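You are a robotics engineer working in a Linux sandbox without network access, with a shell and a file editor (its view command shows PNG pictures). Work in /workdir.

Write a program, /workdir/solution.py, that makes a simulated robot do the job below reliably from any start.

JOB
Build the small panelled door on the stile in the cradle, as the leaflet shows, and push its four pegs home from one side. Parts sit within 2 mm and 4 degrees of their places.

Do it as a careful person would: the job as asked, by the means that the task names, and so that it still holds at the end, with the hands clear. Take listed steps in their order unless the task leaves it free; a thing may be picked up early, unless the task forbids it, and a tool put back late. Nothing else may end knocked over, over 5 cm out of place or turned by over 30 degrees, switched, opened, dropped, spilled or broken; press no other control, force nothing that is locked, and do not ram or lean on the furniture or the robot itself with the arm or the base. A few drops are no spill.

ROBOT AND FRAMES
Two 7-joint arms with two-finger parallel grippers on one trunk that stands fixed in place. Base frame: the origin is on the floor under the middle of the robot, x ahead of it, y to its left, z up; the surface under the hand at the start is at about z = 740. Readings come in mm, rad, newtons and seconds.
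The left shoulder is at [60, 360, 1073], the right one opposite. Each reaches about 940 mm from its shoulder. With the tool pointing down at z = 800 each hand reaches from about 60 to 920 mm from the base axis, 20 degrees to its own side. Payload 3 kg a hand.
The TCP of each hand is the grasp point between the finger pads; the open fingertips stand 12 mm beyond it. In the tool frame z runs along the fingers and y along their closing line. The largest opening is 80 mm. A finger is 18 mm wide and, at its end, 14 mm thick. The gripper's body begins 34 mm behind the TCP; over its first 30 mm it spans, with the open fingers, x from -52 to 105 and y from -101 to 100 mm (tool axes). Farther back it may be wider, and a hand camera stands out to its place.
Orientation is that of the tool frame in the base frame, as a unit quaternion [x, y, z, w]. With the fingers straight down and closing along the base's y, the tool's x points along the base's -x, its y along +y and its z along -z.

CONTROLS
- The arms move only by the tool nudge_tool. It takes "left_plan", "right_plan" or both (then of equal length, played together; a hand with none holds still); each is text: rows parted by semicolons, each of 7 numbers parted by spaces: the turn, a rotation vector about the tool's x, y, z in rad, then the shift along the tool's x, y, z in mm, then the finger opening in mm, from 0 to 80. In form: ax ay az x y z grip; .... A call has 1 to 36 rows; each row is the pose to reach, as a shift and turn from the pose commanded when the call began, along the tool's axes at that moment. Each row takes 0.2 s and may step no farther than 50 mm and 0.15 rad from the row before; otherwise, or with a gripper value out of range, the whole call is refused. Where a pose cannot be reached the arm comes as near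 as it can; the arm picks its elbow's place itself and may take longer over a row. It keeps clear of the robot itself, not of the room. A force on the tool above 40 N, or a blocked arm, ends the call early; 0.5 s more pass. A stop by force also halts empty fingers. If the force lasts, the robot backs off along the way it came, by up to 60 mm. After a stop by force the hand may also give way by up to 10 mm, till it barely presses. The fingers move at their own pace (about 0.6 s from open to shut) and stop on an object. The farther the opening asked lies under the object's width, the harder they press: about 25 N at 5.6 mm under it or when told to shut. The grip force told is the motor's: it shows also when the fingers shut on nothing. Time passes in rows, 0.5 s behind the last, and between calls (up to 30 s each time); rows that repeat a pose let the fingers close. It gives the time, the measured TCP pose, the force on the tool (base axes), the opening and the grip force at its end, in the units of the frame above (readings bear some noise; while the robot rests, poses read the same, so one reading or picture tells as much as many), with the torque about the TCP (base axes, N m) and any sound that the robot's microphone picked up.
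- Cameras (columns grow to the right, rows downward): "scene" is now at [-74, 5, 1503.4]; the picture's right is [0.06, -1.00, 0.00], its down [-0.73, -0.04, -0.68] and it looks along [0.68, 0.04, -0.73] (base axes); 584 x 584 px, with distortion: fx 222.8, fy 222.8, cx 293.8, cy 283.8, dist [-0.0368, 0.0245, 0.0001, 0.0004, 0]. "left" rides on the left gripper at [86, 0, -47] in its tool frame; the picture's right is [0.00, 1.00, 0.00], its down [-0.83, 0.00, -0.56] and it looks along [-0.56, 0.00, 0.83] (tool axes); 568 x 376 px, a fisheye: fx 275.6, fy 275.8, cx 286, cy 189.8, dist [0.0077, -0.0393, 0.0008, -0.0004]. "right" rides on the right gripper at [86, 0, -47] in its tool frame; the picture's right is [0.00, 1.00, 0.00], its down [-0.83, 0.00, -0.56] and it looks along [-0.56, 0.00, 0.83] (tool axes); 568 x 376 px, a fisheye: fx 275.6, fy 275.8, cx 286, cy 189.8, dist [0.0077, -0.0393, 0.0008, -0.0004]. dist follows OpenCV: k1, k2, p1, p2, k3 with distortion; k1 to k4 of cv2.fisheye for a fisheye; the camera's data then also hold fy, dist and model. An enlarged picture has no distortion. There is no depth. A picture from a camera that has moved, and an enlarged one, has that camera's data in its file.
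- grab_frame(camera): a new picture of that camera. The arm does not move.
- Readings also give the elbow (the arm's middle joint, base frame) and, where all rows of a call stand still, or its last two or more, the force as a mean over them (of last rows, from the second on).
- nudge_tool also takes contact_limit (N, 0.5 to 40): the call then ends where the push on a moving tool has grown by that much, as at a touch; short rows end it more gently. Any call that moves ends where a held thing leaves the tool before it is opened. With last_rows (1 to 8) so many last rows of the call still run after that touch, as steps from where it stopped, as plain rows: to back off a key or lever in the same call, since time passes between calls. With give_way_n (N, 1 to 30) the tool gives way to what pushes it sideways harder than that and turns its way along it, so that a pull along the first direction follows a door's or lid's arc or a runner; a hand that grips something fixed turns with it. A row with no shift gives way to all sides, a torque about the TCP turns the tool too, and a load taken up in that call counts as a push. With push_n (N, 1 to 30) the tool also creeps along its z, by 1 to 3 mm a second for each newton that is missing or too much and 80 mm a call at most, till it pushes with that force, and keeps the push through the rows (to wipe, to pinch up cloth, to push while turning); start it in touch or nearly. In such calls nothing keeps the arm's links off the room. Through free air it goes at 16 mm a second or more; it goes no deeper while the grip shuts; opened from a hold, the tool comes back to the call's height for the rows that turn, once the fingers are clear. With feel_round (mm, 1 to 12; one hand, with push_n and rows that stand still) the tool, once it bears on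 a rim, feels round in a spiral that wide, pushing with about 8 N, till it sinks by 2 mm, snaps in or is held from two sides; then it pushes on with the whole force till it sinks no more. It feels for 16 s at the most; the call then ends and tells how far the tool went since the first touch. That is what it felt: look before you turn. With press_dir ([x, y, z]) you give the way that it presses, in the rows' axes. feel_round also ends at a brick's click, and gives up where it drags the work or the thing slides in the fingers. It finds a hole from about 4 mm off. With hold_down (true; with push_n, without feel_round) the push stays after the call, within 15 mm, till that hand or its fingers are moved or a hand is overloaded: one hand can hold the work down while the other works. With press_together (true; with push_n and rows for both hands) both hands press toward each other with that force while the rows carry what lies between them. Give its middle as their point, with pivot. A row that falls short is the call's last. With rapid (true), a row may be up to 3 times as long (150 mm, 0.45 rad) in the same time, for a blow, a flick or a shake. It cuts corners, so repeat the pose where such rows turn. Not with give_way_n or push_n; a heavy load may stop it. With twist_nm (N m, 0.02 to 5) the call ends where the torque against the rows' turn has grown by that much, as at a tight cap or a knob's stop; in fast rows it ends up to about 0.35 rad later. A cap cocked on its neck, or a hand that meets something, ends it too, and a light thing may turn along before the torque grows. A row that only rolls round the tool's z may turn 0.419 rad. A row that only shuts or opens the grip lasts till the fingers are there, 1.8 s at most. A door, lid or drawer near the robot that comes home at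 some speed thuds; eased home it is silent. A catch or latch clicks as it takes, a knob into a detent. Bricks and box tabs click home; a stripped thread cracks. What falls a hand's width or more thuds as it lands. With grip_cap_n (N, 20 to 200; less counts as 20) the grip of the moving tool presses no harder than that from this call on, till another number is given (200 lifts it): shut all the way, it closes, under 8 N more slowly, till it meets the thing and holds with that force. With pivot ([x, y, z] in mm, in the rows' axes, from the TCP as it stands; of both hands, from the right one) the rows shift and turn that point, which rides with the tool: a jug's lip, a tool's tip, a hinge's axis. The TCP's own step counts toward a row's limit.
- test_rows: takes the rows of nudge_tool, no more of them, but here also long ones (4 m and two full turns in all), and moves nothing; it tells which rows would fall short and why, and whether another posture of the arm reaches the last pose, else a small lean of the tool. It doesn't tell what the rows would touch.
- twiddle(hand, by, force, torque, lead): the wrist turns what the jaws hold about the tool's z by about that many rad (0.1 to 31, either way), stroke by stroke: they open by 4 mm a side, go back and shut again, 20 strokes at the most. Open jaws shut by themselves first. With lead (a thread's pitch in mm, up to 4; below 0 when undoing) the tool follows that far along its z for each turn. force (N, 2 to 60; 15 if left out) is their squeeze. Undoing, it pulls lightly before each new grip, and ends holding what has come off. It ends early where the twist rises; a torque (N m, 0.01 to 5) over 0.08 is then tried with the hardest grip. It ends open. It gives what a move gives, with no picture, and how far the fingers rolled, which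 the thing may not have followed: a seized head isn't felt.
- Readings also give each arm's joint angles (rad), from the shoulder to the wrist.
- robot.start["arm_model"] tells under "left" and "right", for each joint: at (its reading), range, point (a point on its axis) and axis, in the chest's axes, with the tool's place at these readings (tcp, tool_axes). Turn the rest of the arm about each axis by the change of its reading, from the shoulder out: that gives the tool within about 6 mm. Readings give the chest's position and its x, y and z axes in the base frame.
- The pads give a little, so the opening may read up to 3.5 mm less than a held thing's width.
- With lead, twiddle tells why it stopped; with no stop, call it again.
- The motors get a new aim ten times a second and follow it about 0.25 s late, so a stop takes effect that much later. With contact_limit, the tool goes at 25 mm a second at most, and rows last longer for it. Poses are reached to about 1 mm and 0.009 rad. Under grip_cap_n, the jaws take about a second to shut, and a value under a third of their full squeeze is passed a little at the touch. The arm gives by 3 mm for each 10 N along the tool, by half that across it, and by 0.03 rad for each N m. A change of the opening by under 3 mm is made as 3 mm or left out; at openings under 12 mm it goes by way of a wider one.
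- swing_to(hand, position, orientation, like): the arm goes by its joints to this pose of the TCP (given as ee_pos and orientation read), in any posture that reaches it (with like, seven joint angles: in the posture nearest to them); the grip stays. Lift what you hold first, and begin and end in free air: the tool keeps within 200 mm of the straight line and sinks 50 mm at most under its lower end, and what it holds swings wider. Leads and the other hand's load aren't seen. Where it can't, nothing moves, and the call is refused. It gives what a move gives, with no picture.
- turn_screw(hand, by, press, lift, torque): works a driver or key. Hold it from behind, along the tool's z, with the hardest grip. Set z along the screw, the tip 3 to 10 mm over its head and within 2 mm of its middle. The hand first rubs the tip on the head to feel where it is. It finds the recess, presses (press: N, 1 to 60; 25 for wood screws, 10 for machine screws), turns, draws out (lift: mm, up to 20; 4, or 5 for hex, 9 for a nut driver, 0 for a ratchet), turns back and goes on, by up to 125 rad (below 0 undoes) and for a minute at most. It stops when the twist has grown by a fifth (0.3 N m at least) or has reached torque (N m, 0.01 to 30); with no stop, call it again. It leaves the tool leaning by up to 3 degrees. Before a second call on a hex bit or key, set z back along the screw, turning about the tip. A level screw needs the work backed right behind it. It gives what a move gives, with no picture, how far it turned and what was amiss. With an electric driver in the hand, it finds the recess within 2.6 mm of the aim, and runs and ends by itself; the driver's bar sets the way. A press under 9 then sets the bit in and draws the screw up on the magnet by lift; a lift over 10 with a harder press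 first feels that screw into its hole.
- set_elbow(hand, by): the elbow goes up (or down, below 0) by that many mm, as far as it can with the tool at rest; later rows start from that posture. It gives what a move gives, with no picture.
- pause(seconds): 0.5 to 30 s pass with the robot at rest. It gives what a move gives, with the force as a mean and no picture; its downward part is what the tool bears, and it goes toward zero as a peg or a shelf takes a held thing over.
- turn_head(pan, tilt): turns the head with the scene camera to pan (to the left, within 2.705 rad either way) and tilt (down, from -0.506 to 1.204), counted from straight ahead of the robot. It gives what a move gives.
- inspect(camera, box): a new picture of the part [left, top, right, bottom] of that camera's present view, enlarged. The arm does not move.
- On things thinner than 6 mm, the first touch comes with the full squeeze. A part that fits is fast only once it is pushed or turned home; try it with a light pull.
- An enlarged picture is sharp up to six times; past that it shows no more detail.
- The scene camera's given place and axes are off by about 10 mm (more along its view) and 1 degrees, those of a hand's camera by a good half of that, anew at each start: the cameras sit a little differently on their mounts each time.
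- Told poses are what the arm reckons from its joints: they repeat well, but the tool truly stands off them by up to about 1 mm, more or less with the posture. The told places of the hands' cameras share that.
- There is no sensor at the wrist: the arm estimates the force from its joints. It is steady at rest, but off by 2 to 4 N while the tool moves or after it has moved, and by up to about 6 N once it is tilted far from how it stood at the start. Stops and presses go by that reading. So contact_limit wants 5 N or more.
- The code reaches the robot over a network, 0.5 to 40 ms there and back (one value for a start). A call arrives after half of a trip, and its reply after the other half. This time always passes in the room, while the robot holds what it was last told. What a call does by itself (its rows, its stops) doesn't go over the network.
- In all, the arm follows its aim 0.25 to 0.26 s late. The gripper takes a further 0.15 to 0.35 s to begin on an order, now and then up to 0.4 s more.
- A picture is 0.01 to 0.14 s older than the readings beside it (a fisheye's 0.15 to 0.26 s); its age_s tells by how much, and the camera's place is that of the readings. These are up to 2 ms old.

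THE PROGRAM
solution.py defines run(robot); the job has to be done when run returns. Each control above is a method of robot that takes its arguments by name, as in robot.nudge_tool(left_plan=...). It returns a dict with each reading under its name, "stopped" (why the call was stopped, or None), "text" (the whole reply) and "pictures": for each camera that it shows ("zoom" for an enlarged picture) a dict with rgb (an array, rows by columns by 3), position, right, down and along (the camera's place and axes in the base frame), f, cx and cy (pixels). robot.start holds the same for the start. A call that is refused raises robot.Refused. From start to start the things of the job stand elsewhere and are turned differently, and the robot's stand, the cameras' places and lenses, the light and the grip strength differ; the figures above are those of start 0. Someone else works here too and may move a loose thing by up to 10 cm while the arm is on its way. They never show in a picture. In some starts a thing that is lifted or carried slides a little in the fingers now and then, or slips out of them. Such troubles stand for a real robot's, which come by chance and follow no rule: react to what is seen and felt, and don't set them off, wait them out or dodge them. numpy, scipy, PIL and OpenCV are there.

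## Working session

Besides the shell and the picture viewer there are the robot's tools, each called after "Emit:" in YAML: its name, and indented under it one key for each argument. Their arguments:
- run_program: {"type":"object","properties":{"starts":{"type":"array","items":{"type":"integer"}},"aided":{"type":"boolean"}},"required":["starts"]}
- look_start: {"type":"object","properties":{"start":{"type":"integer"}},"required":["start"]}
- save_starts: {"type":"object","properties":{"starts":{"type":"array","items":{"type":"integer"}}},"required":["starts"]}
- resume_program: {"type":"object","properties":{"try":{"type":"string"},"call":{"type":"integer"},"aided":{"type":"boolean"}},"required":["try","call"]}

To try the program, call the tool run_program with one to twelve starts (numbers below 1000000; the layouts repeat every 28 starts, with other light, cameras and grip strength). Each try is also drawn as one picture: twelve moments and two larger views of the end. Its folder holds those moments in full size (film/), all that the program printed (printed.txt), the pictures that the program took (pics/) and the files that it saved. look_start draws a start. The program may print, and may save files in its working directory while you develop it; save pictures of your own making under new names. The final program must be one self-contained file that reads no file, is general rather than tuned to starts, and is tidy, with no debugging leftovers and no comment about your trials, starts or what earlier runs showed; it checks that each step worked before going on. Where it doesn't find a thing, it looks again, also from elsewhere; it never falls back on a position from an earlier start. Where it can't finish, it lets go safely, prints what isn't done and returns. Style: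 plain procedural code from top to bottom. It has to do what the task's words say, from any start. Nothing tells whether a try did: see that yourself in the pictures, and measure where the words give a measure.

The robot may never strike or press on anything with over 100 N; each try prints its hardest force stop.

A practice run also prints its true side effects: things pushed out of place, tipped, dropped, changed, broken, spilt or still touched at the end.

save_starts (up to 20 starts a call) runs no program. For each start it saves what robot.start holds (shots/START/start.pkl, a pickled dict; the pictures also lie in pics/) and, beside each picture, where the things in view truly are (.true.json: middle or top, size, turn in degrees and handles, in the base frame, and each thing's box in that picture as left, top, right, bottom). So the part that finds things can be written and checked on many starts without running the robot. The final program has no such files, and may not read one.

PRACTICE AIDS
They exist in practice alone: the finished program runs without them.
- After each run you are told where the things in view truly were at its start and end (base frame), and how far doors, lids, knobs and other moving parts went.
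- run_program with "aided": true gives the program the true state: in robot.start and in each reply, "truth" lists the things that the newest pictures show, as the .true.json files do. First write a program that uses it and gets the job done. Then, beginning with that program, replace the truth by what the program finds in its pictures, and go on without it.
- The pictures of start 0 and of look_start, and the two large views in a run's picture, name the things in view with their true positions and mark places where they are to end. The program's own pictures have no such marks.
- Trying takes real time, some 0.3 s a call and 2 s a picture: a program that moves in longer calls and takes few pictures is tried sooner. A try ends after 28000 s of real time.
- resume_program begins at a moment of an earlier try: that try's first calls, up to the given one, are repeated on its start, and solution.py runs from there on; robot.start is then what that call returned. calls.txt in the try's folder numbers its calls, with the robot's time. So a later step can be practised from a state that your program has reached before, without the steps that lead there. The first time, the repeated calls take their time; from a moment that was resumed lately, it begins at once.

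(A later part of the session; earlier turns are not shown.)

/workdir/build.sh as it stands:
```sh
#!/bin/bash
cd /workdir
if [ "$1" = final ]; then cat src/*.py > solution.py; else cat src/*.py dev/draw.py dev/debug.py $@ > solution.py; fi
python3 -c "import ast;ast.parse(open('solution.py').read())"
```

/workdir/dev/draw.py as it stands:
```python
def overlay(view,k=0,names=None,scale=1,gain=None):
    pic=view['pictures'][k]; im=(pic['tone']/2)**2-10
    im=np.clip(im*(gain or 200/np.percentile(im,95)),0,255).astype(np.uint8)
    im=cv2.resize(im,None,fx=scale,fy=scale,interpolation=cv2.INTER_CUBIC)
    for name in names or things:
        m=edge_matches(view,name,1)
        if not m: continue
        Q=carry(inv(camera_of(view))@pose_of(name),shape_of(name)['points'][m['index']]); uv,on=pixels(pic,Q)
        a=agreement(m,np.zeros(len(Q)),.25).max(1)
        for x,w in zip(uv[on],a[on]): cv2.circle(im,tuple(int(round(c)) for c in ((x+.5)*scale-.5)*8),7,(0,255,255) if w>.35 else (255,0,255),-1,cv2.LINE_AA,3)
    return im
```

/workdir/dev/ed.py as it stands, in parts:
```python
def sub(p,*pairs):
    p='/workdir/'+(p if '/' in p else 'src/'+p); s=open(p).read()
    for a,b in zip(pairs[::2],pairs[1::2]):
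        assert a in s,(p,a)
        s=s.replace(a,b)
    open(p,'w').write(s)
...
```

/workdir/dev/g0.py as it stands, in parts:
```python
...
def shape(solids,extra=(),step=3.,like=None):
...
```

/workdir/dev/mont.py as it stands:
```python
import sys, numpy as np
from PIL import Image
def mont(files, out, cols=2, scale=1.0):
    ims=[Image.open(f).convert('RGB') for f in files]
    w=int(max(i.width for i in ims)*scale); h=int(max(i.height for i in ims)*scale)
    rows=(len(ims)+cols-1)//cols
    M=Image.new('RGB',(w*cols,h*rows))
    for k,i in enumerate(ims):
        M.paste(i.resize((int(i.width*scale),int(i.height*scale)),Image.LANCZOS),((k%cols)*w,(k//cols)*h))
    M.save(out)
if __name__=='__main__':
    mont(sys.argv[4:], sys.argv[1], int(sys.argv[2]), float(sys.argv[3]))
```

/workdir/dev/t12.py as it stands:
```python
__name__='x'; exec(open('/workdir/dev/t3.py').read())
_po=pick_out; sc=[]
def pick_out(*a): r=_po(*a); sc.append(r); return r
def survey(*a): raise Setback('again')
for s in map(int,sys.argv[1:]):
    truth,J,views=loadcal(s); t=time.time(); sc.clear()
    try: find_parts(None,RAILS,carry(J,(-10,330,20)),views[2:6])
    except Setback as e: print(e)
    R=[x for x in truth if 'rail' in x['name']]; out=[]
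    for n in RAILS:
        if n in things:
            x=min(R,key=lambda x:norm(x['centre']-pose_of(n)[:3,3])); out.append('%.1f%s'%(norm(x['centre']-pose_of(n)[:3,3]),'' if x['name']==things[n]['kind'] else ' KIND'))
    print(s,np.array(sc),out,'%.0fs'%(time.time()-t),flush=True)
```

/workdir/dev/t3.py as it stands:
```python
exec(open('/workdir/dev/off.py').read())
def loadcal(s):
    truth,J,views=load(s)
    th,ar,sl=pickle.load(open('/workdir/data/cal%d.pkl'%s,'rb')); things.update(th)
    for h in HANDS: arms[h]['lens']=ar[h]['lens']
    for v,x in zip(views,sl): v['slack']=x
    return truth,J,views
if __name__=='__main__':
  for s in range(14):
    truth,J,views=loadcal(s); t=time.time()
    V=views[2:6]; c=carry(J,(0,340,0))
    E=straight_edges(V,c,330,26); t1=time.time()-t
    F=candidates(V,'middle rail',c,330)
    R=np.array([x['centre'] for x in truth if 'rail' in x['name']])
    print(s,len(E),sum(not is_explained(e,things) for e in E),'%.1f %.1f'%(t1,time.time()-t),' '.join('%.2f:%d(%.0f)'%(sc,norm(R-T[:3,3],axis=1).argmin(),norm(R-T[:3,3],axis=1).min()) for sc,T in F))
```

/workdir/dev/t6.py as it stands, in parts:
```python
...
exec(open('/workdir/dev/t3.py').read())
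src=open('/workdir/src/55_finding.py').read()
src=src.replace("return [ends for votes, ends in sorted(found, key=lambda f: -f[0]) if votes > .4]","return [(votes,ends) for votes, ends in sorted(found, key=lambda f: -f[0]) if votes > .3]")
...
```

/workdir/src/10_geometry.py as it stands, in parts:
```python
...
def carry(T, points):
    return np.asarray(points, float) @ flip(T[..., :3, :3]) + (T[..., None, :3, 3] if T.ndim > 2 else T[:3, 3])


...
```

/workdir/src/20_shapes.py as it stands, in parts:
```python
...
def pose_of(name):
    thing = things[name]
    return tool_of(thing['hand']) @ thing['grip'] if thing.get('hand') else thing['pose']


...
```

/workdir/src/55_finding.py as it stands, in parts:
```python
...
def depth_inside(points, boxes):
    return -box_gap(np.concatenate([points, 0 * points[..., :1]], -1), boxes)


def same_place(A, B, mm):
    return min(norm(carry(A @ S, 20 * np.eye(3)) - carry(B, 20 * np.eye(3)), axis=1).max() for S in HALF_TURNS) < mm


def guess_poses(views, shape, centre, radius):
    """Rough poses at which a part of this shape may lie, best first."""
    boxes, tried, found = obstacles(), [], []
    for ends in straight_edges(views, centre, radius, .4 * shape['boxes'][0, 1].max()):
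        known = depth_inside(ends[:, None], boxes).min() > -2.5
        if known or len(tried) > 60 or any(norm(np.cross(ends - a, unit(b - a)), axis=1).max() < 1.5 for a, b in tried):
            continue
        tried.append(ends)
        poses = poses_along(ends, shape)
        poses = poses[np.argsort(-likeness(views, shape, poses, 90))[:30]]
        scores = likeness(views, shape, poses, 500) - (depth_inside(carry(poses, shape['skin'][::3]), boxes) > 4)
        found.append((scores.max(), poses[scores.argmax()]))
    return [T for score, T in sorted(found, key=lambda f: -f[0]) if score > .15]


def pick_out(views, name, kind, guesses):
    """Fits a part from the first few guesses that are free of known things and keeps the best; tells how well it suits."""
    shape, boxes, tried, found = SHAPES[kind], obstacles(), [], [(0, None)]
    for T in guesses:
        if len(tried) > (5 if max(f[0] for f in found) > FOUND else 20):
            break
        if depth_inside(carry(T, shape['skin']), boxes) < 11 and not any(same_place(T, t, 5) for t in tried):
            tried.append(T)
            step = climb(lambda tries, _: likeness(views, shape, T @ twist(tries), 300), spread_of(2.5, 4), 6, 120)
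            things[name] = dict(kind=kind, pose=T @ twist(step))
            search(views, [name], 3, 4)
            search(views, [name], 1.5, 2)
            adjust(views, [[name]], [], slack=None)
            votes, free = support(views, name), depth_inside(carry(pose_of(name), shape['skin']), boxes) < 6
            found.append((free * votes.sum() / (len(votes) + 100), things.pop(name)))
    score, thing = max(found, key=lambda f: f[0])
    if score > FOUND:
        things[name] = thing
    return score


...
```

View /tmp/m.jpg

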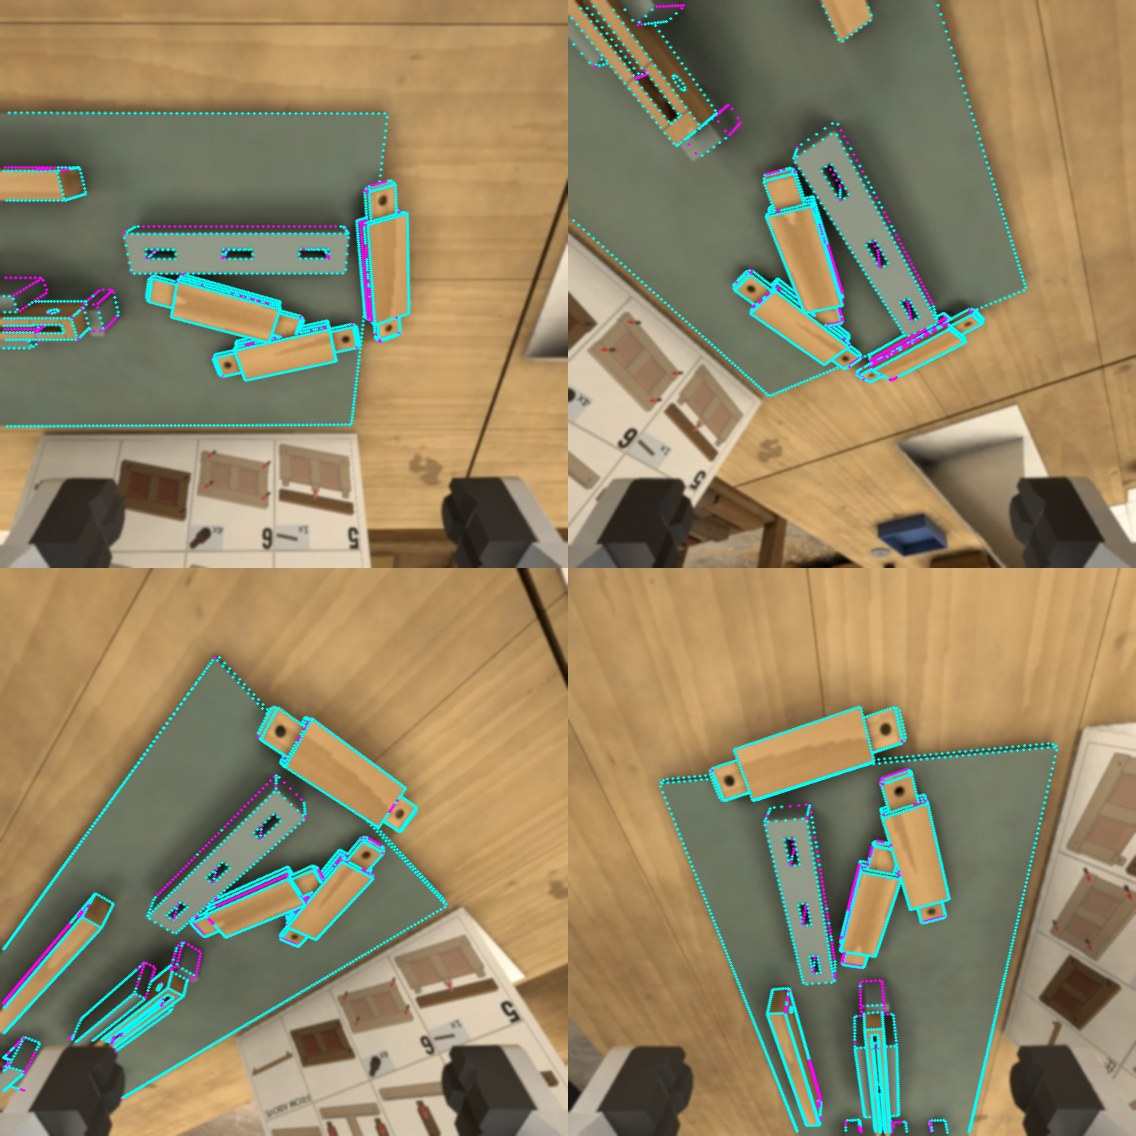

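```bash
cd /workdir && python3 - <<'E'
exec(open('/workdir/dev/ed.py').read())
sub('src/55_finding.py',
'''def same_place(''','''def clashes(shape, poses, boxes):
    """Whether more than a corner of the shape would lie inside the boxes."""
    return (depth_inside(carry(poses, .8 * shape['skin'][::3])[..., None, :], boxes) > 1).mean(-1) > .13


def same_place(''',
'''(depth_inside(carry(poses, shape['skin'][::3]), boxes) > 4)''','clashes(shape, poses, boxes)',
'''if depth_inside(carry(T, shape['skin']), boxes) < 11 and not any(''','if not clashes(shape, T, boxes) and not any(',
'''depth_inside(carry(pose_of(name), shape['skin']), boxes) < 6''','not clashes(shape, pose_of(name), boxes)')
E
cat dev/ed.py; nproc; (for s in "0 1 2 3" "4 5 6" "7 8 9" "10 11 12 13"; do python3 dev/t12.py $s & done; wait); grep -n "take rail\|!!!\|put aside\|pick_out" runs/017_start9/log.txt | head -40
```

```text
def sub(p,*pairs):
    p='/workdir/'+(p if '/' in p else 'src/'+p); s=open(p).read()
    for a,b in zip(pairs[::2],pairs[1::2]):
        assert a in s,(p,a)
        s=s.replace(a,b)
    open(p,'w').write(s)
def cut(p,a,b,new):
    p='/workdir/'+(p if '/' in p else 'src/'+p); s=open(p).read(); i=s.index(a); j=s.index(b,i) if b else len(s)
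    open(p,'w').write(s[:i]+new+s[j:])
2
4 [0.69 0.64 0.63] ['0.4', '0.6', '0.7'] 43s
0 [0.73 0.66 0.74] ['0.7', '1.4', '1.1'] 50s
10 [0.7  0.68 0.62] ['0.9', '0.7', '0.8'] 53s
7 [0.7  0.69 0.67] ['1.1', '0.4', '0.2'] 54s
5 [0.78 0.74 0.72] ['0.8', '1.0', '1.4'] 49s
1 [0.76 0.7  0.7 ] ['0.8', '0.5', '0.3'] 47s
11 [0.69 0.65 0.65] ['0.4', '0.5', '0.8'] 50s
8 [0.74 0.71 0.72] ['0.2', '0.8', '0.8'] 56s
2 [0.75 0.73 0.66] ['0.4', '0.6', '0.5'] 43s
6 [0.74 0.74 0.73] ['0.5', '0.7', '0.6'] 51s
12 [0.75 0.71 0.69] ['1.1', '1.1', '0.8'] 46s
9 [0.68 0.67 0.68] ['0.9', '0.5', '0.7'] 46s
3 [0.79 0.73 0.69] ['0.8', '0.9', '0.8'] 30s
13 [0.68 0.73 0.66] ['0.4', '0.7', '0.7'] 22s
3:[ 120  70]  pick_out rail 1 0.69 [752.36 422.96 760.17]
4:[ 123  70]  pick_out rail 2 0.67 [843.7  324.49 763.52]
5:[ 130  70]  pick_out rail 3 0.39 
6:[ 182  99]  pick_out rail 3 0.71 [793.22 262.6  763.57]
9:[ 182  99] put aside rail 2
10:[ 182  99] take rail 2 end rail left w 40.0 skew 0 tcp in part [-9.  0. 40.] z [ 0.01 -0.   -1.  ] from None
20:[ 239 126] take rail 3 middle rail left w 40.0 skew 0 tcp in part [ -9.   0. -40.] z [ 0.01 -0.   -1.  ] from None
22:[ 246 132] !!! the rail 3 is not where it was
24:[ 286 161]  pick_out rail 3 0.69 [711.49 309.86 796.94]
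27:[ 286 161] take rail 3 middle rail left w 40.0 skew 0 tcp in part [-1.  0. -0.] z [ 0.4  -0.   -0.91] from None
32:[ 321 178] !!! the left arm stopped on its way: None
36:[ 333 183] !!! the left arm stopped on its way: None
40:[ 344 188] !!! the left arm stopped on its way: None
44:[ 355 193] !!! the left arm stopped on its way: None
```

```bash
cd /workdir && ./build.sh
```

```text
(no output)
```

Emit:
run_program:
  starts: [9,13,34,35,28,29,30,31]

```text
start 9: the program ran to its end; ended at 1053 s after 970 calls; force stops 0; side effects: none; picture: runs/020_start9/film.png
truly, at the start (base frame, mm): end rail middle [844.0, 324.0, 763.0], turned -166.0 degrees; end rail middle [753.0, 423.0, 759.0], turned 102.0 degrees; middle rail middle [793.0, 262.0, 763.0], turned -17.0 degrees; raised panel middle [820.0, -310.0, 812.0], turned -90.0 degrees; raised panel middle [895.0, -310.0, 812.0], turned -90.0 degrees; grooved stile middle [672.0, -10.0, 772.0], turned -90.0 degrees; door peg middle [723.0, -255.0, 792.0], turned -90.0 degrees; door peg middle [723.0, -295.0, 792.0], turned -90.0 degrees; door peg middle [723.0, -335.0, 792.0], turned -90.0 degrees; door peg middle [723.0, -375.0, 792.0], turned -90.0 degrees; grooved stile middle [790.0, -20.0, 796.0], turned -90.0 degrees; door jig board middle [790.0, -20.0, 772.0], turned -90.0 degrees
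truly, at the end (base frame, mm): end rail middle [790.0, -51.0, 941.0], turned 90.0 degrees; end rail middle [790.0, -146.0, 868.0], turned 90.0 degrees; middle rail middle [790.0, -20.0, 868.0], turned -90.0 degrees; raised panel middle [820.0, -310.0, 812.0], turned -90.0 degrees; raised panel middle [895.0, -310.0, 812.0], turned -90.0 degrees; grooved stile middle [672.0, -10.0, 772.0], turned -90.0 degrees; door peg middle [723.0, -255.0, 792.0], turned -90.0 degrees; door peg middle [723.0, -295.0, 792.0], turned -90.0 degrees; door peg middle [723.0, -335.0, 792.0], turned -90.0 degrees; door peg middle [723.0, -375.0, 792.0], turned -90.0 degrees; grooved stile middle [790.0, -20.0, 796.0], turned -90.0 degrees
fitted 2 proud [0.3, 0.2] ['there is no grip on the end rail', 'not found: rail 2', 'there is no grip on the end rail', 'there is no grip on the end rail', 'there is no grip on the end rail', 'not in place: left end rail, left panel, right panel, top stile, lower'] 7

start 13: the program ran to its end; ended at 809 s after 747 calls; force stops 0; side effects: none; picture: runs/020_start13/film.png
truly, at the start (base frame, mm): end rail middle [813.0, 453.0, 763.0], turned -45.0 degrees; end rail middle [776.0, 293.0, 782.0], turned -11.0 degrees; middle rail middle [856.0, 370.0, 763.0], turned 138.0 degrees; raised panel middle [820.0, -210.0, 812.0], turned -90.0 degrees; raised panel middle [895.0, -210.0, 812.0], turned -90.0 degrees; grooved stile middle [672.0, 90.0, 772.0], turned -90.0 degrees; door peg middle [723.0, -155.0, 792.0], turned -90.0 degrees; door peg middle [723.0, -195.0, 792.0], turned -90.0 degrees; door peg middle [723.0, -235.0, 792.0], turned -90.0 degrees; door peg middle [723.0, -275.0, 792.0], turned -90.0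 degrees; grooved stile middle [790.0, 80.0, 796.0], turned -90.0 degrees; door jig board middle [790.0, 80.0, 772.0], turned -90.0 degrees
truly, at the end (base frame, mm): end rail middle [790.0, -46.0, 868.0], turned 90.0 degrees; end rail middle [791.0, 206.0, 868.0], turned -90.0 degrees; middle rail middle [790.0, 79.0, 868.0], turned -90.0 degrees; raised panel middle [790.0, 17.0, 868.0], turned -90.0 degrees; raised panel middle [791.0, 142.0, 868.0], turned 90.0 degrees; grooved stile middle [791.0, 79.0, 940.0], turned -90.0 degrees; door peg middle [782.0, -47.0, 801.0], turned -89.0 degrees; door peg middle [783.0, 206.0, 801.0], turned -90.0 degrees; door peg middle [783.0, -46.0, 935.0], turned -95.0 degrees; door peg middle [783.0, 205.0, 935.0], turned -88.0 degrees; grooved stile middle [790.0, 79.0, 796.0], turned -90.0 degrees
fitted 10 proud [0.7, 0.2, 1.0, 0.4, 0.4, 0.8, 0.5, 0.3, 0.1, 0.1] ['the door is built and pegged'] 1

start 34: the program ran to its end; ended at 796 s after 709 calls; force stops 0; side effects: none; picture: runs/020_start34/film.png
truly, at the start (base frame, mm): end rail middle [805.0, 291.0, 763.0], turned -180.0 degrees; end rail middle [873.0, 110.0, 763.0], turned 92.0 degrees; middle rail middle [717.0, 155.0, 795.0], turned 96.0 degrees; raised panel middle [820.0, -410.0, 812.0], turned -90.0 degrees; raised panel middle [895.0, -410.0, 812.0], turned -90.0 degrees; grooved stile middle [672.0, -110.0, 772.0], turned -90.0 degrees; door peg middle [723.0, -355.0, 792.0], turned -90.0 degrees; door peg middle [723.0, -395.0, 792.0], turned -90.0 degrees; door peg middle [723.0, -435.0, 792.0], turned -90.0 degrees; door peg middle [723.0, -475.0, 792.0], turned -90.0 degrees; grooved stile middle [790.0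, -120.0, 796.0], turned -90.0 degrees
truly, at the end (base frame, mm): end rail middle [790.0, -246.0, 868.0], turned 90.0 degrees; end rail middle [790.0, 6.0, 868.0], turned -90.0 degrees; middle rail middle [790.0, -120.0, 868.0], turned -90.0 degrees; raised panel middle [790.0, -182.0, 868.0], turned -90.0 degrees; raised panel middle [790.0, -58.0, 868.0], turned 90.0 degrees; grooved stile middle [790.0, -120.0, 940.0], turned 90.0 degrees; door peg middle [783.0, -247.0, 935.0], turned -90.0 degrees; door peg middle [782.0, 6.0, 935.0], turned -95.0 degrees; door peg middle [782.0, -247.0, 801.0], turned -92.0 degrees; door peg middle [782.0, 6.0, 801.0], turned -91.0 degrees; grooved stile middle [790.0, -120.0, 796.0], turned -90.0 degrees
fitted 10 proud [0.6, 0.2, 0.7, 0.0, 0.9, 0.5, 0.3, 0.0, 0.8, 0.0] ['the door is built and pegged'] 1

start 35: the program ran to its end; ended at 889 s after 816 calls; force stops 0; side effects: none; picture: runs/020_start35/film.png
truly, at the start (base frame, mm): end rail middle [760.0, 441.0, 793.0], turned 124.0 degrees; end rail middle [852.0, 361.0, 763.0], turned 6.0 degrees; middle rail middle [794.0, 429.0, 763.0], turned 13.0 degrees; raised panel middle [820.0, -210.0, 812.0], turned -90.0 degrees; raised panel middle [895.0, -210.0, 812.0], turned -90.0 degrees; grooved stile middle [672.0, 90.0, 772.0], turned -90.0 degrees; door peg middle [723.0, -155.0, 792.0], turned -90.0 degrees; door peg middle [723.0, -195.0, 792.0], turned -90.0 degrees; door peg middle [723.0, -235.0, 792.0], turned -90.0 degrees; door peg middle [723.0, -275.0, 792.0], turned -90.0 degrees; grooved stile middle [790.0, 80.0, 796.0], turned -90.0 degrees; door jig board middle [790.0, 80.0, 772.0], turned -90.0 degrees
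truly, at the end (base frame, mm): end rail middle [790.0, 205.0, 868.0], turned -90.0 degrees; end rail middle [791.0, -46.0, 868.0], turned 90.0 degrees; middle rail middle [790.0, 80.0, 868.0], turned 90.0 degrees; raised panel middle [791.0, 16.0, 868.0], turned -90.0 degrees; raised panel middle [790.0, 142.0, 868.0], turned 90.0 degrees; grooved stile middle [791.0, 80.0, 940.0], turned -90.0 degrees; door peg middle [782.0, -46.0, 801.0], turned -90.0 degrees; door peg middle [782.0, 206.0, 801.0], turned -88.0 degrees; door peg middle [782.0, -47.0, 935.0], turned -93.0 degrees; door peg middle [783.0, 206.0, 935.0], turned -89.0 degrees; grooved stile middle [790.0, 80.0, 796.0], turned -90.0 degrees
fitted 10 proud [0.6, 0.4, 0.9, 0.5, 0.4, 1.0, 0.6, 0.0, 0.0, 0.3] ['the door is built and pegged'] 1

start 28: the program ran to its end; ended at 833 s after 746 calls; force stops 0; side effects: none; picture: runs/020_start28/film.png
truly, at the start (base frame, mm): end rail middle [745.0, 291.0, 805.0], turned 106.0 degrees; end rail middle [743.0, 409.0, 763.0], turned 54.0 degrees; middle rail middle [718.0, 248.0, 795.0], turned -82.0 degrees; raised panel middle [820.0, -310.0, 812.0], turned -90.0 degrees; raised panel middle [895.0, -310.0, 812.0], turned -90.0 degrees; grooved stile middle [672.0, -10.0, 772.0], turned -90.0 degrees; door peg middle [723.0, -255.0, 792.0], turned -90.0 degrees; door peg middle [723.0, -295.0, 792.0], turned -90.0 degrees; door peg middle [723.0, -335.0, 792.0], turned -90.0 degrees; door peg middle [723.0, -375.0, 792.0], turned -90.0 degrees; grooved stile middle [790.0, -20.0, 796.0], turned -90.0 degrees; plywood panel middle [530.0, -900.0, 812.0], turned -88.0 degrees; door jig board middle [790.0, -20.0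, 772.0], turned -90.0 degrees
truly, at the end (base frame, mm): end rail middle [790.0, -147.0, 868.0], turned 90.0 degrees; end rail middle [791.0, 106.0, 868.0], turned -90.0 degrees; middle rail middle [790.0, -21.0, 868.0], turned -90.0 degrees; raised panel middle [790.0, -84.0, 868.0], turned -90.0 degrees; raised panel middle [790.0, 42.0, 868.0], turned 90.0 degrees; grooved stile middle [791.0, -21.0, 940.0], turned 90.0 degrees; door peg middle [782.0, -147.0, 801.0], turned -90.0 degrees; door peg middle [782.0, 105.0, 801.0], turned -88.0 degrees; door peg middle [782.0, -146.0, 935.0], turned -97.0 degrees; door peg middle [783.0, 105.0, 935.0], turned -88.0 degrees; grooved stile middle [790.0, -21.0, 796.0], turned -90.0 degrees
fitted 10 proud [0.5, 0.2, 1.2, 0.6, 0.2, 0.8, 0.5, 0.0, 0.0, 0.1] ['the door is built and pegged'] 1

start 29: the program ran to its end; ended at 776 s after 694 calls; force stops 0; side effects: none; picture: runs/020_start29/film.png
truly, at the start (base frame, mm): end rail middle [801.0, 447.0, 763.0], turned 62.0 degrees; end rail middle [806.0, 330.0, 763.0], turned -33.0 degrees; middle rail middle [714.0, 361.0, 795.0], turned -66.0 degrees; raised panel middle [820.0, -260.0, 812.0], turned -90.0 degrees; raised panel middle [895.0, -260.0, 812.0], turned -90.0 degrees; grooved stile middle [672.0, 40.0, 772.0], turned -90.0 degrees; door peg middle [723.0, -205.0, 792.0], turned -90.0 degrees; door peg middle [723.0, -245.0, 792.0], turned -90.0 degrees; door peg middle [723.0, -285.0, 792.0], turned -90.0 degrees; door peg middle [723.0, -325.0, 792.0], turned -90.0 degrees; grooved stile middle [790.0, 30.0, 796.0], turned -90.0 degrees
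truly, at the end (base frame, mm): end rail middle [791.0, 155.0, 868.0], turned -90.0 degrees; end rail middle [790.0, -97.0, 868.0], turned 90.0 degrees; middle rail middle [790.0, 30.0, 868.0], turned 89.0 degrees; raised panel middle [790.0, -34.0, 868.0], turned -90.0 degrees; raised panel middle [791.0, 92.0, 868.0], turned 90.0 degrees; grooved stile middle [790.0, 29.0, 940.0], turned -90.0 degrees; door peg middle [782.0, -96.0, 801.0], turned -90.0 degrees; door peg middle [782.0, 156.0, 801.0], turned -88.0 degrees; door peg middle [782.0, -97.0, 935.0], turned -95.0 degrees; door peg middle [783.0, 156.0, 935.0], turned -89.0 degrees; grooved stile middle [790.0, 29.0, 796.0], turned -90.0 degrees
fitted 10 proud [0.6, 0.2, 0.9, 0.7, 0.3, 0.8, 0.8, 0.1, 0.0, 0.4] ['the door is built and pegged'] 1

start 30: the program ran to its end; ended at 810 s after 746 calls; force stops 0; side effects: none; picture: runs/020_start30/film.png
truly, at the start (base frame, mm): end rail middle [740.0, 420.0, 760.0], turned 97.0 degrees; end rail middle [823.0, 357.0, 763.0], turned 122.0 degrees; middle rail middle [799.0, 216.0, 763.0], turned -40.0 degrees; raised panel middle [820.0, -310.0, 812.0], turned -90.0 degrees; raised panel middle [895.0, -310.0, 812.0], turned -90.0 degrees; grooved stile middle [672.0, -10.0, 772.0], turned -90.0 degrees; door peg middle [723.0, -255.0, 792.0], turned -90.0 degrees; door peg middle [723.0, -295.0, 792.0], turned -90.0 degrees; door peg middle [723.0, -335.0, 792.0], turned -90.0 degrees; door peg middle [723.0, -375.0, 792.0], turned -90.0 degrees; grooved stile middle [790.0, -20.0, 796.0], turned -90.0 degrees; door jig board middle [790.0, -20.0, 772.0], turned -90.0 degrees
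truly, at the end (base frame, mm): end rail middle [790.0, 106.0, 868.0], turned -90.0 degrees; end rail middle [790.0, -146.0, 868.0], turned 90.0 degrees; middle rail middle [790.0, -20.0, 868.0], turned -90.0 degrees; raised panel middle [790.0, -83.0, 868.0], turned -90.0 degrees; raised panel middle [790.0, 42.0, 868.0], turned 90.0 degrees; grooved stile middle [791.0, -20.0, 940.0], turned 90.0 degrees; door peg middle [782.0, -147.0, 801.0], turned -89.0 degrees; door peg middle [782.0, 106.0, 801.0], turned -89.0 degrees; door peg middle [783.0, 106.0, 935.0], turned -88.0 degrees; door peg middle [783.0, -146.0, 935.0], turned -96.0 degrees; grooved stile middle [790.0, -20.0, 796.0], turned -90.0 degrees
truly, parts that move: veneer press platen slides from 0 (shut) to 50 (open) mm: 0 at the start, 0 to 0 on the way, 0 at the end
fitted 10 proud [0.6, 0.0, 1.0, 0.2, 0.9, 0.9, 0.3, 0.3, 0.0, 0.3] ['the door is built and pegged'] 1

start 31: the program ran to its end; ended at 818 s after 738 calls; force stops 0; side effects: none; picture: runs/020_start31/film.png
truly, at the start (base frame, mm): end rail middle [832.0, 176.0, 763.0], turned -62.0 degrees; end rail middle [648.0, 413.0, 760.0], turned -121.0 degrees; middle rail middle [846.0, 282.0, 763.0], turned 87.0 degrees; raised panel middle [820.0, -360.0, 812.0], turned -90.0 degrees; raised panel middle [895.0, -360.0, 812.0], turned -90.0 degrees; grooved stile middle [672.0, -60.0, 772.0], turned -90.0 degrees; door peg middle [723.0, -305.0, 792.0], turned -90.0 degrees; door peg middle [723.0, -345.0, 792.0], turned -90.0 degrees; door peg middle [723.0, -385.0, 792.0], turned -90.0 degrees; door peg middle [723.0, -425.0, 792.0], turned -90.0 degrees; grooved stile middle [790.0, -70.0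, 796.0], turned -90.0 degrees
truly, at the end (base frame, mm): end rail middle [791.0, -196.0, 868.0], turned 90.0 degrees; end rail middle [791.0, 56.0, 868.0], turned -90.0 degrees; middle rail middle [790.0, -71.0, 868.0], turned 90.0 degrees; raised panel middle [790.0, -133.0, 868.0], turned -90.0 degrees; raised panel middle [790.0, -8.0, 868.0], turned 90.0 degrees; grooved stile middle [791.0, -70.0, 940.0], turned 90.0 degrees; door peg middle [782.0, -196.0, 801.0], turned -90.0 degrees; door peg middle [783.0, -197.0, 935.0], turned -89.0 degrees; door peg middle [782.0, 56.0, 935.0], turned -87.0 degrees; door peg middle [782.0, 56.0, 801.0], turned -92.0 degrees; grooved stile middle [790.0, -70.0, 796.0], turned -90.0 degrees
fitted 10 proud [0.6, 0.2, 1.4, 0.5, 0.1, 0.4, 0.6, 0.0, 0.7, 0.2] ['no free way for the right arm', 'the door is built and pegged'] 2
```

```bash
cd /workdir && cut -c1-200 runs/020_start9/log.txt | head -90; grep -n -B6 -A4 '!!! no free' runs/020_start31/log.txt | cut -c1-200
```

```text
[   0   0] --- step
[  96  70] calibrated True [789.82 -19.97 740.38   0.01   0.04  -0.01] [array([1.15, 5.08, 2.44, 0.1 , 0.25, 0.08]), array([ 0.57, -4.74,  4.49, -0.02, -0.62,  0.25])] [0.84 0.81 0.8  0.76 0.71 0.69 0
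[ 119  70]  pick_out rail 1 0.68 [752.28 423.04 760.21]
[ 123  70]  pick_out rail 2 0.67 [843.73 324.63 763.49]
[ 128  70]  pick_out rail 3 0.66 [793.29 262.72 763.54]
[ 128  70]  votes {'rail 1': ('end', [-49.0, 0.0, -9.0]), 'rail 2': ('end', [-50.0, 0.0, -38.0]), 'rail 3': ('mid', [0.0, -94.0, -38.0])}
[ 128  70] --- step
[ 128  70] take rail 3 middle rail left w 40.0 skew 6 tcp in part [-8.9   0.   -0.78] z [-0.07 -0.25 -0.97] from None
[ 142  75]  refit v1 rail 3 score 0.88 n [239] moved [ 0.   0.1  0.1 -0.  -0.2 -0.4] at [793.3 262.6 763.5] views [0.64] [0.3]
[ 150  79]  gap left 40.6
[ 161  85]  refit v2 rail 3 score 0.70 n [208] moved [ 0.8  0.6 -0.3 -0.7 -0.8  1.3] at [790.3 263.7 828.3] views [0.44] [0.3] gap 39.5
[ 161  85]  votes {'rail 1': ('end', [-49.0, 0.0, -9.0]), 'rail 2': ('end', [-50.0, 0.0, -38.0]), 'rail 3': ('mid', [0.0, -103.0, -45.0])}
[ 175  90] insert rail 3 middle rail left short 0 z [ 0.97  0.02 -0.25]
[ 195 101]  refit v3 rail 3 score 0.58 n [211, 428] moved [ 1.3  1.   0.5  0.3  0.1 -0.1] at [790.7 -17.8 932.8] views [0.36 0.75] [1.  0.3] gap 39.5
[ 213 110]  refit v4 rail 3 score 0.52 n [208, 427] moved [-0.6 -0.5  0.1  0.2 -0.  -0. ] at [790.  -21.5 902.8] views [0.44 0.69] [0.9 0.1] gap 39.5
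[ 225 119]  refit v5 rail 3 score 0.52 n [208, 425] moved [-0.   0.3 -0.5  0.1 -0.1  0.3] at [789.4 -20.2 901.8] views [0.44 0.68] [1.  0.2] gap 39.5
[ 233 121]  push left asked 37.6 went 9.8 limit 8 False F [ 2.   1.1 -2.2]
[ 246 130]  refit v6 rail 3 score 0.53 n [209, 432] moved [-0.1 -0.6  0.4  0.   0.1 -0.2] at [789.2 -20.6 906.3] views [0.42 0.71] [0.7 0.3] gap 39.5
[ 258 139]  refit v7 rail 3 score 0.53 n [212, 426] moved [ 0.   0.6 -0.  -0.2  0.1  0.1] at [789.4 -19.9 902.7] views [0.44 0.68] [0.5 0.4] gap 39.5
[ 270 141]  push left asked 37.3 went 33.8 limit 8 True F [-0.2  0.9  3.7]
[ 281 151]  refit v8 rail 3 score 0.58 n [248, 451] moved [ 0.8 -0.   0.  -0.   0.2  0.2] at [790.2 -20.5 868.7] views [0.62 0.54] [1.5 0.2]
[ 281 151] SEATED rail 3 middle rail [0.24 0.44 0.27] jig [789.7  -20.43 740.4   -0.01]
[ 281 151] --- step
[ 284 153] take rail 2 end rail left w 40.0 skew 0 tcp in part [9. 0. 0.] z [ 0.01  0.   -1.  ] from None
[ 291 161]  refit v9 rail 2 score 0.03 n [302] moved [ 0.   0.1 -0.3  0.  -0.   0. ] at [843.5 324.5 763.6] views [0.49] [0.5]
[ 291 161] !!! the rail 2 is not where it was
[ 291 161] --- step
[ 333 191]  pick_out rail 2 0.47 
[ 377 220]  pick_out rail 2 0.40 
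[ 416 250]  pick_out rail 2 0.44 
[ 455 283]  pick_out rail 2 0.42 
[ 489 314]  pick_out rail 2 0.51 [840.02  63.04 774.19]
[ 489 314]  votes {'rail 1': ('end', [-49.0, 0.0, -9.0]), 'rail 2': ('end', [-3.0, 0.0, -0.0])}
[ 489 314] --- step
[ 494 315] take rail 1 end rail left w 40.0 skew 0 tcp in part [-9.  0. -0.] z [-0.   -0.29 -0.96] from None
[ 499 321]  refit v10 rail 1 score 0.80 n [301] moved [ 0.2  0.  -0.   0.1  0.4  0. ] at [752.2 423.  760. ] views [0.65] [0.7]
[ 505 325]  gap left 39.5
[ 511 329]  refit v11 rail 1 score 0.77 n [251] moved [ 0.1 -0.3  0.2  0.1  0.2 -0.1] at [752.3 422.8 820.1] views [0.52] [0.2] gap 39.5
[ 511 329]  votes {'rail 1': ('end', [-54.0, 0.0, -16.0]), 'rail 2': ('end', [-3.0, 0.0, -0.0])}
[ 520 334] insert rail 1 right end rail left short 0 z [1. 0. 0.]
[ 533 345]  refit v12 rail 1 score 0.78 n [259, 274] moved [ 1.1  0.5  0.5  0.1 -0.2 -0.5] at [ 791.1 -145.   932.4] views [0.42 0.59] [1.2 0.1] gap 39.5
[ 544 354]  refit v13 rail 1 score 0.79 n [252, 271] moved [-0.3 -0.3  0.1 -0.  -0.   0.3] at [ 789.9 -147.2  902.4] views [0.45 0.56] [1.1 0.1] gap 39.5
[ 554 356]  push left asked 37.3 went 33.8 limit 8 True F [-1.3  2.5  5.2]
[ 562 366]  refit v14 rail 1 score 0.80 n [256, 297] moved [-0.4 -0.3  0.  -0.1 -0.  -0.1] at [ 789.6 -146.9  868.5] views [0.55 0.61] [1.  0.4]
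[ 562 366] SEATED rail 1 right end rail [0.3  0.17 0.09] jig [789.6  -20.5  740.37   0.  ]
[ 562 366] --- step
[ 563 366] !!! there is no grip on the end rail
[ 563 366] --- step
[ 604 402]  pick_out rail 2 0.45 
[ 644 434]  pick_out rail 2 0.37 
[ 685 464]  pick_out rail 2 0.41 
[ 728 497]  pick_out rail 2 0.46 
[ 768 528]  pick_out rail 2 0.42 
[ 813 559]  pick_out rail 2 0.40 
[ 857 589]  pick_out rail 2 0.43 
[ 857 589] !!! not found: rail 2
[ 857 589] --- step
[ 908 622]  pick_out rail 2 0.42 
[ 957 654]  pick_out rail 2 0.43 
[1000 684]  pick_out rail 2 0.41 
[1044 717]  pick_out rail 2 0.55 [824.56  62.31 785.62]
[1044 717]  votes {'rail 2': ('end', [-1.0, 0.0, -0.0])}
[1044 717] --- step
[1045 717] !!! there is no grip on the end rail
[1045 717] --- step
[1096 748]  pick_out rail 2 0.40 
[1139 780]  pick_out rail 2 0.40 
[1179 810]  pick_out rail 2 0.42 
[1216 843]  pick_out rail 2 0.54 [821.75  57.84 787.55]
[1217 843]  votes {'rail 2': ('end', [-0.0, 0.0, -0.0])}
[1217 843] --- step
[1217 843] !!! there is no grip on the end rail
[1217 843] --- step
[1258 874]  pick_out rail 2 0.39 
[1299 906]  pick_out rail 2 0.46 
[1338 936]  pick_out rail 2 0.42 
[1375 969]  pick_out rail 2 0.54 [823.54  59.49 786.12]
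[1376 969]  votes {'rail 2': ('end', [-0.0, 0.0, -0.0])}
[1376 969] --- step
[1377 969] !!! there is no grip on the end rail
[1382 970] !!! not in place: left end rail, left panel, right panel, top stile, lower left peg, lower right peg, upper left peg, upper right peg
[1382 970] end; robot time 918
32-[ 302 177] take rail 1 end rail left w 22.0 skew 0 tcp in part [  0.   3. -40.] z [-0.  0. -1.] from None
33-[ 310 185]  refit v11 rail 1 score 0.83 n [390] moved [ 0.1 -0.2 -0.1  0.2 -0.   0.3] at [647.9 412.9 760.3] views [0.65] [0.8]
34-[ 315 189]  gap left 22.1
35-[ 323 193]  refit v12 rail 1 score 0.83 n [327] moved [-0.   0.3  0.6  0.   0.1  0.6] at [648.6 412.9 820.2] views [0.33] [0.4] gap 22.1
36-[ 323 193]  votes {'rail 1': ('end', [-1.0, 0.0, -294.0])}
37-[ 333 195] take rail 1 end rail right w 40.0 skew 0 tcp in part [ 5.  0. 20.] z [ 0.41  0.84 -0.35] from left
38:[ 335 196] !!! no free way for the right arm
39-[ 335 196] --- step
40-[ 336 197]  gap left 22.1
41-[ 342 200]  refit v13 rail 1 score 0.79 n [329] moved [ 0.  -0.1 -0.6 -0.2 -0.1 -0.3] at [601.2 -21.6 931.2] views [0.67] [0.5] gap 22.1
42-[ 342 200]  votes {'rail 1': ('end', [-1.0, 0.0, -361.0])}
```

View /workdir/runs/020_start9/film.png

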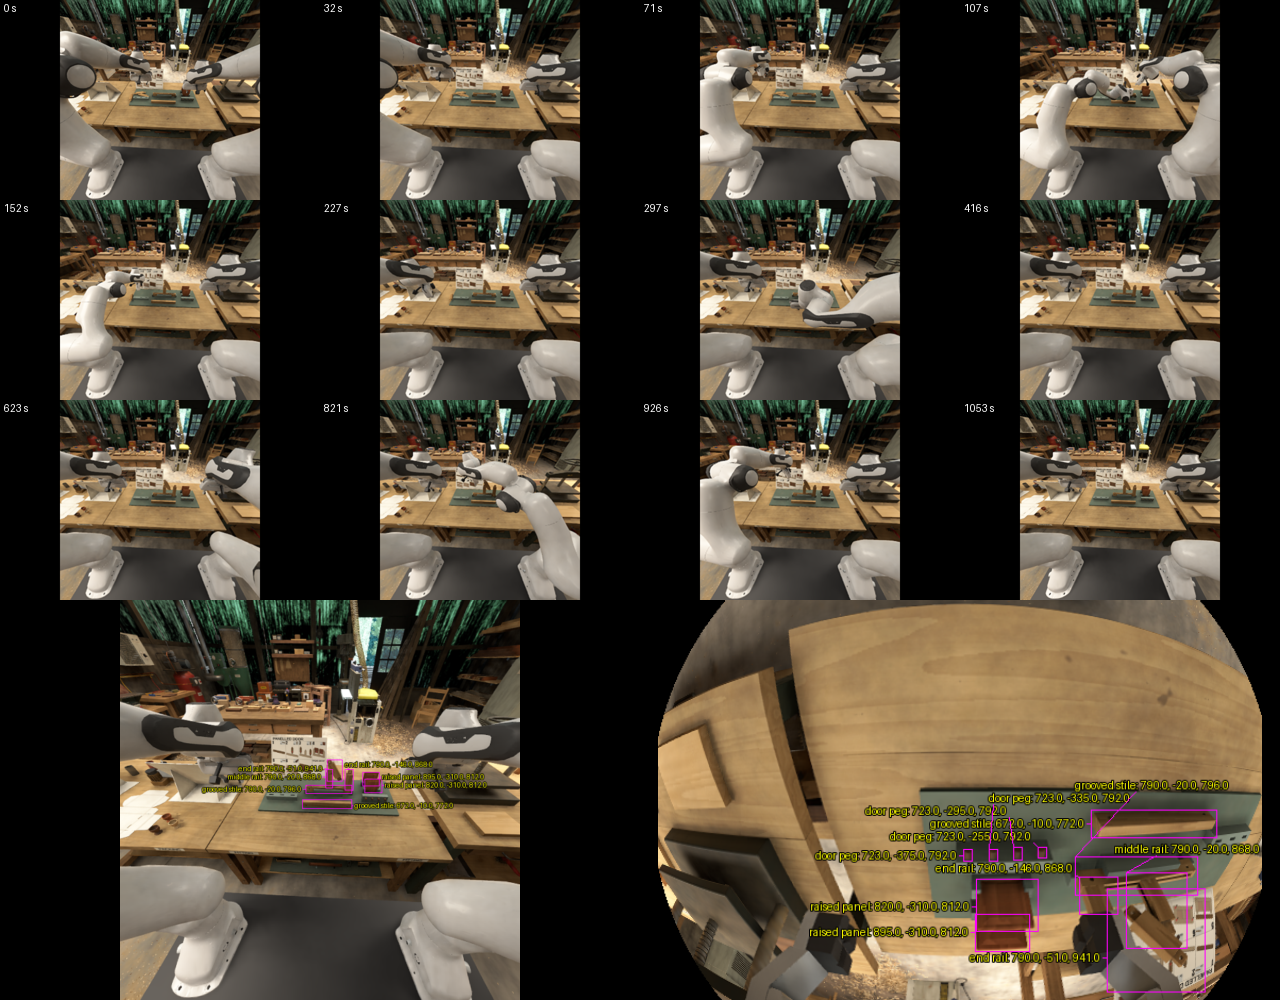

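```bash
cd /workdir && python3 dev/mont.py /tmp/m.jpg 1 0.6 runs/020_start9/v001* runs/020_start9/v002* && python3 dev/mont.py /tmp/m2.jpg 1 0.6 runs/020_start9/v003* && python3 -c "
from PIL import Image
a=Image.open('/tmp/m.jpg');b=Image.open('/tmp/m2.jpg');c=Image.new('RGB',(max(a.width*2,b.width),a.height//2+b.height));c.paste(a.crop((0,0,a.width,a.height//2)),(0,0));c.paste(a.crop((0,a.height//2,a.width,a.height)),(a.width,0));c.paste(b,(0,a.height//2));c.save('/tmp/m.jpg')"
```

```text
(no output)
```

View /tmp/m.jpg

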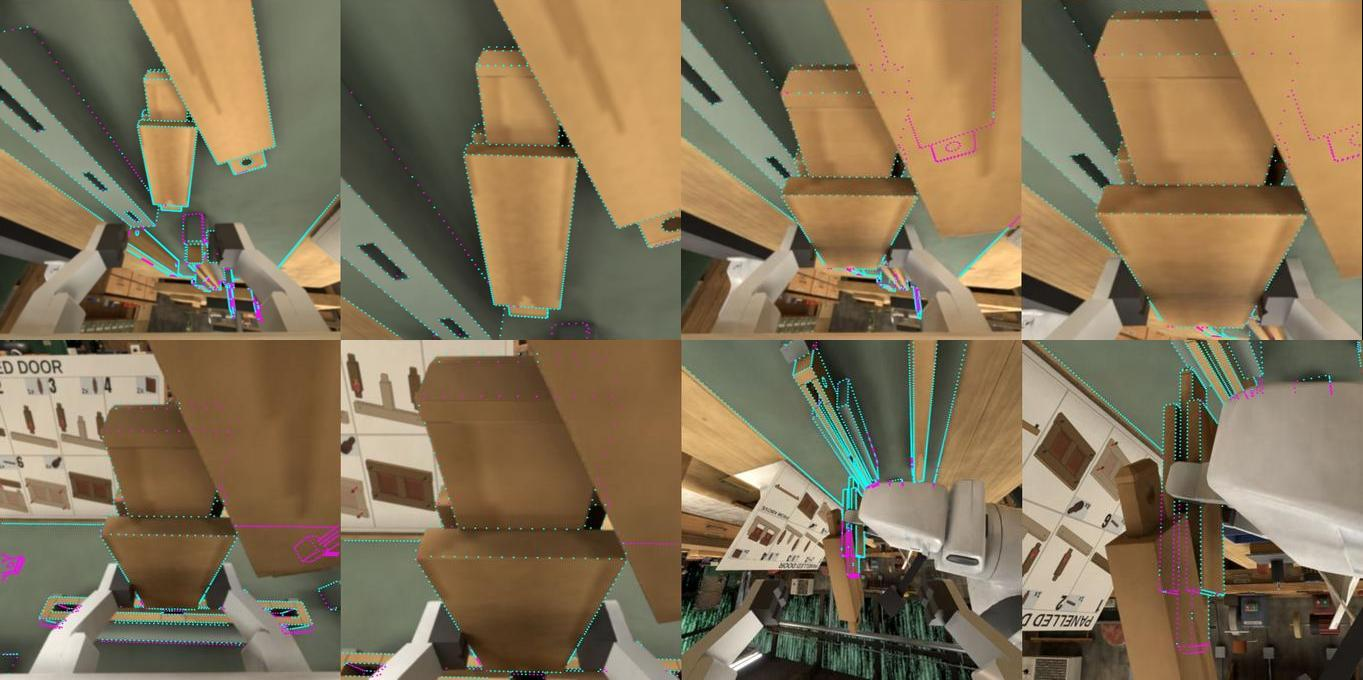

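```bash
cd /workdir && grep -n "held_by\|carried()\|FOUND\|pick_out" src/*.py dev/debug.py dev/draw.py | cut -c1-170
```

```text
src/20_shapes.py:150:def held_by(hand):
src/20_shapes.py:154:def carried():
src/30_arm.py:146:    arm, name = arms[hand], held_by(hand)
src/40_motion.py:43:    boxes = obstacles([held_by(hand), held_by(OTHER[hand])])
src/40_motion.py:111:    arm, stride = arms[hand], .55 if held_by(hand) else .8
src/55_finding.py:4:FOUND = .51         # how well a part must suit the pictures to count as found anywhere
src/55_finding.py:165:def pick_out(views, name, kind, guesses):
src/55_finding.py:169:        if len(tried) > (5 if max(f[0] for f in found) > FOUND else 20):
src/55_finding.py:181:    if score > FOUND:
src/60_planning.py:201:    target, boxes, best = np.mean(points, 0), obstacles([held_by(hand)]), (np.inf, None)
src/65_looking.py:86:                if pick_out(views, name, kind, guesses[kind]) > FOUND and 'rail' in name:
src/70_handling.py:15:    name = held_by(hand)
src/70_handling.py:93:    return bool(carried())
src/70_handling.py:133:    if not carried() and not pick_up(robot, [name], goals):
src/80_job.py:36:    if carried() and things[carried()].pop('awkward', False):
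src/80_job.py:37:        set_down(robot, carried())
src/80_job.py:38:    elif carried() and carried() not in loose(kind):
src/80_job.py:39:        put_aside(robot, carried())
src/80_job.py:40:    elif carried() or pick_up(robot, free, due) or (later and pick_up(robot, free, later)):
src/80_job.py:41:        insert(robot, carried(), bring(robot, carried(), due + later))
src/80_job.py:68:    if carried():
src/80_job.py:69:        set_jaws(robot, things[carried()]['hand'], 0)
src/80_job.py:70:        check_hold(carried())
src/80_job.py:81:    elif proud and not carried():
src/80_job.py:97:            if carried():
src/80_job.py:98:                set_down(robot, carried())
dev/debug.py:42:wrap('pick_out',lambda r,b,views,name,*a: say(' pick_out',name,'%.2f'%r,pose_of(name)[:3,3] if name in things else ''))
```

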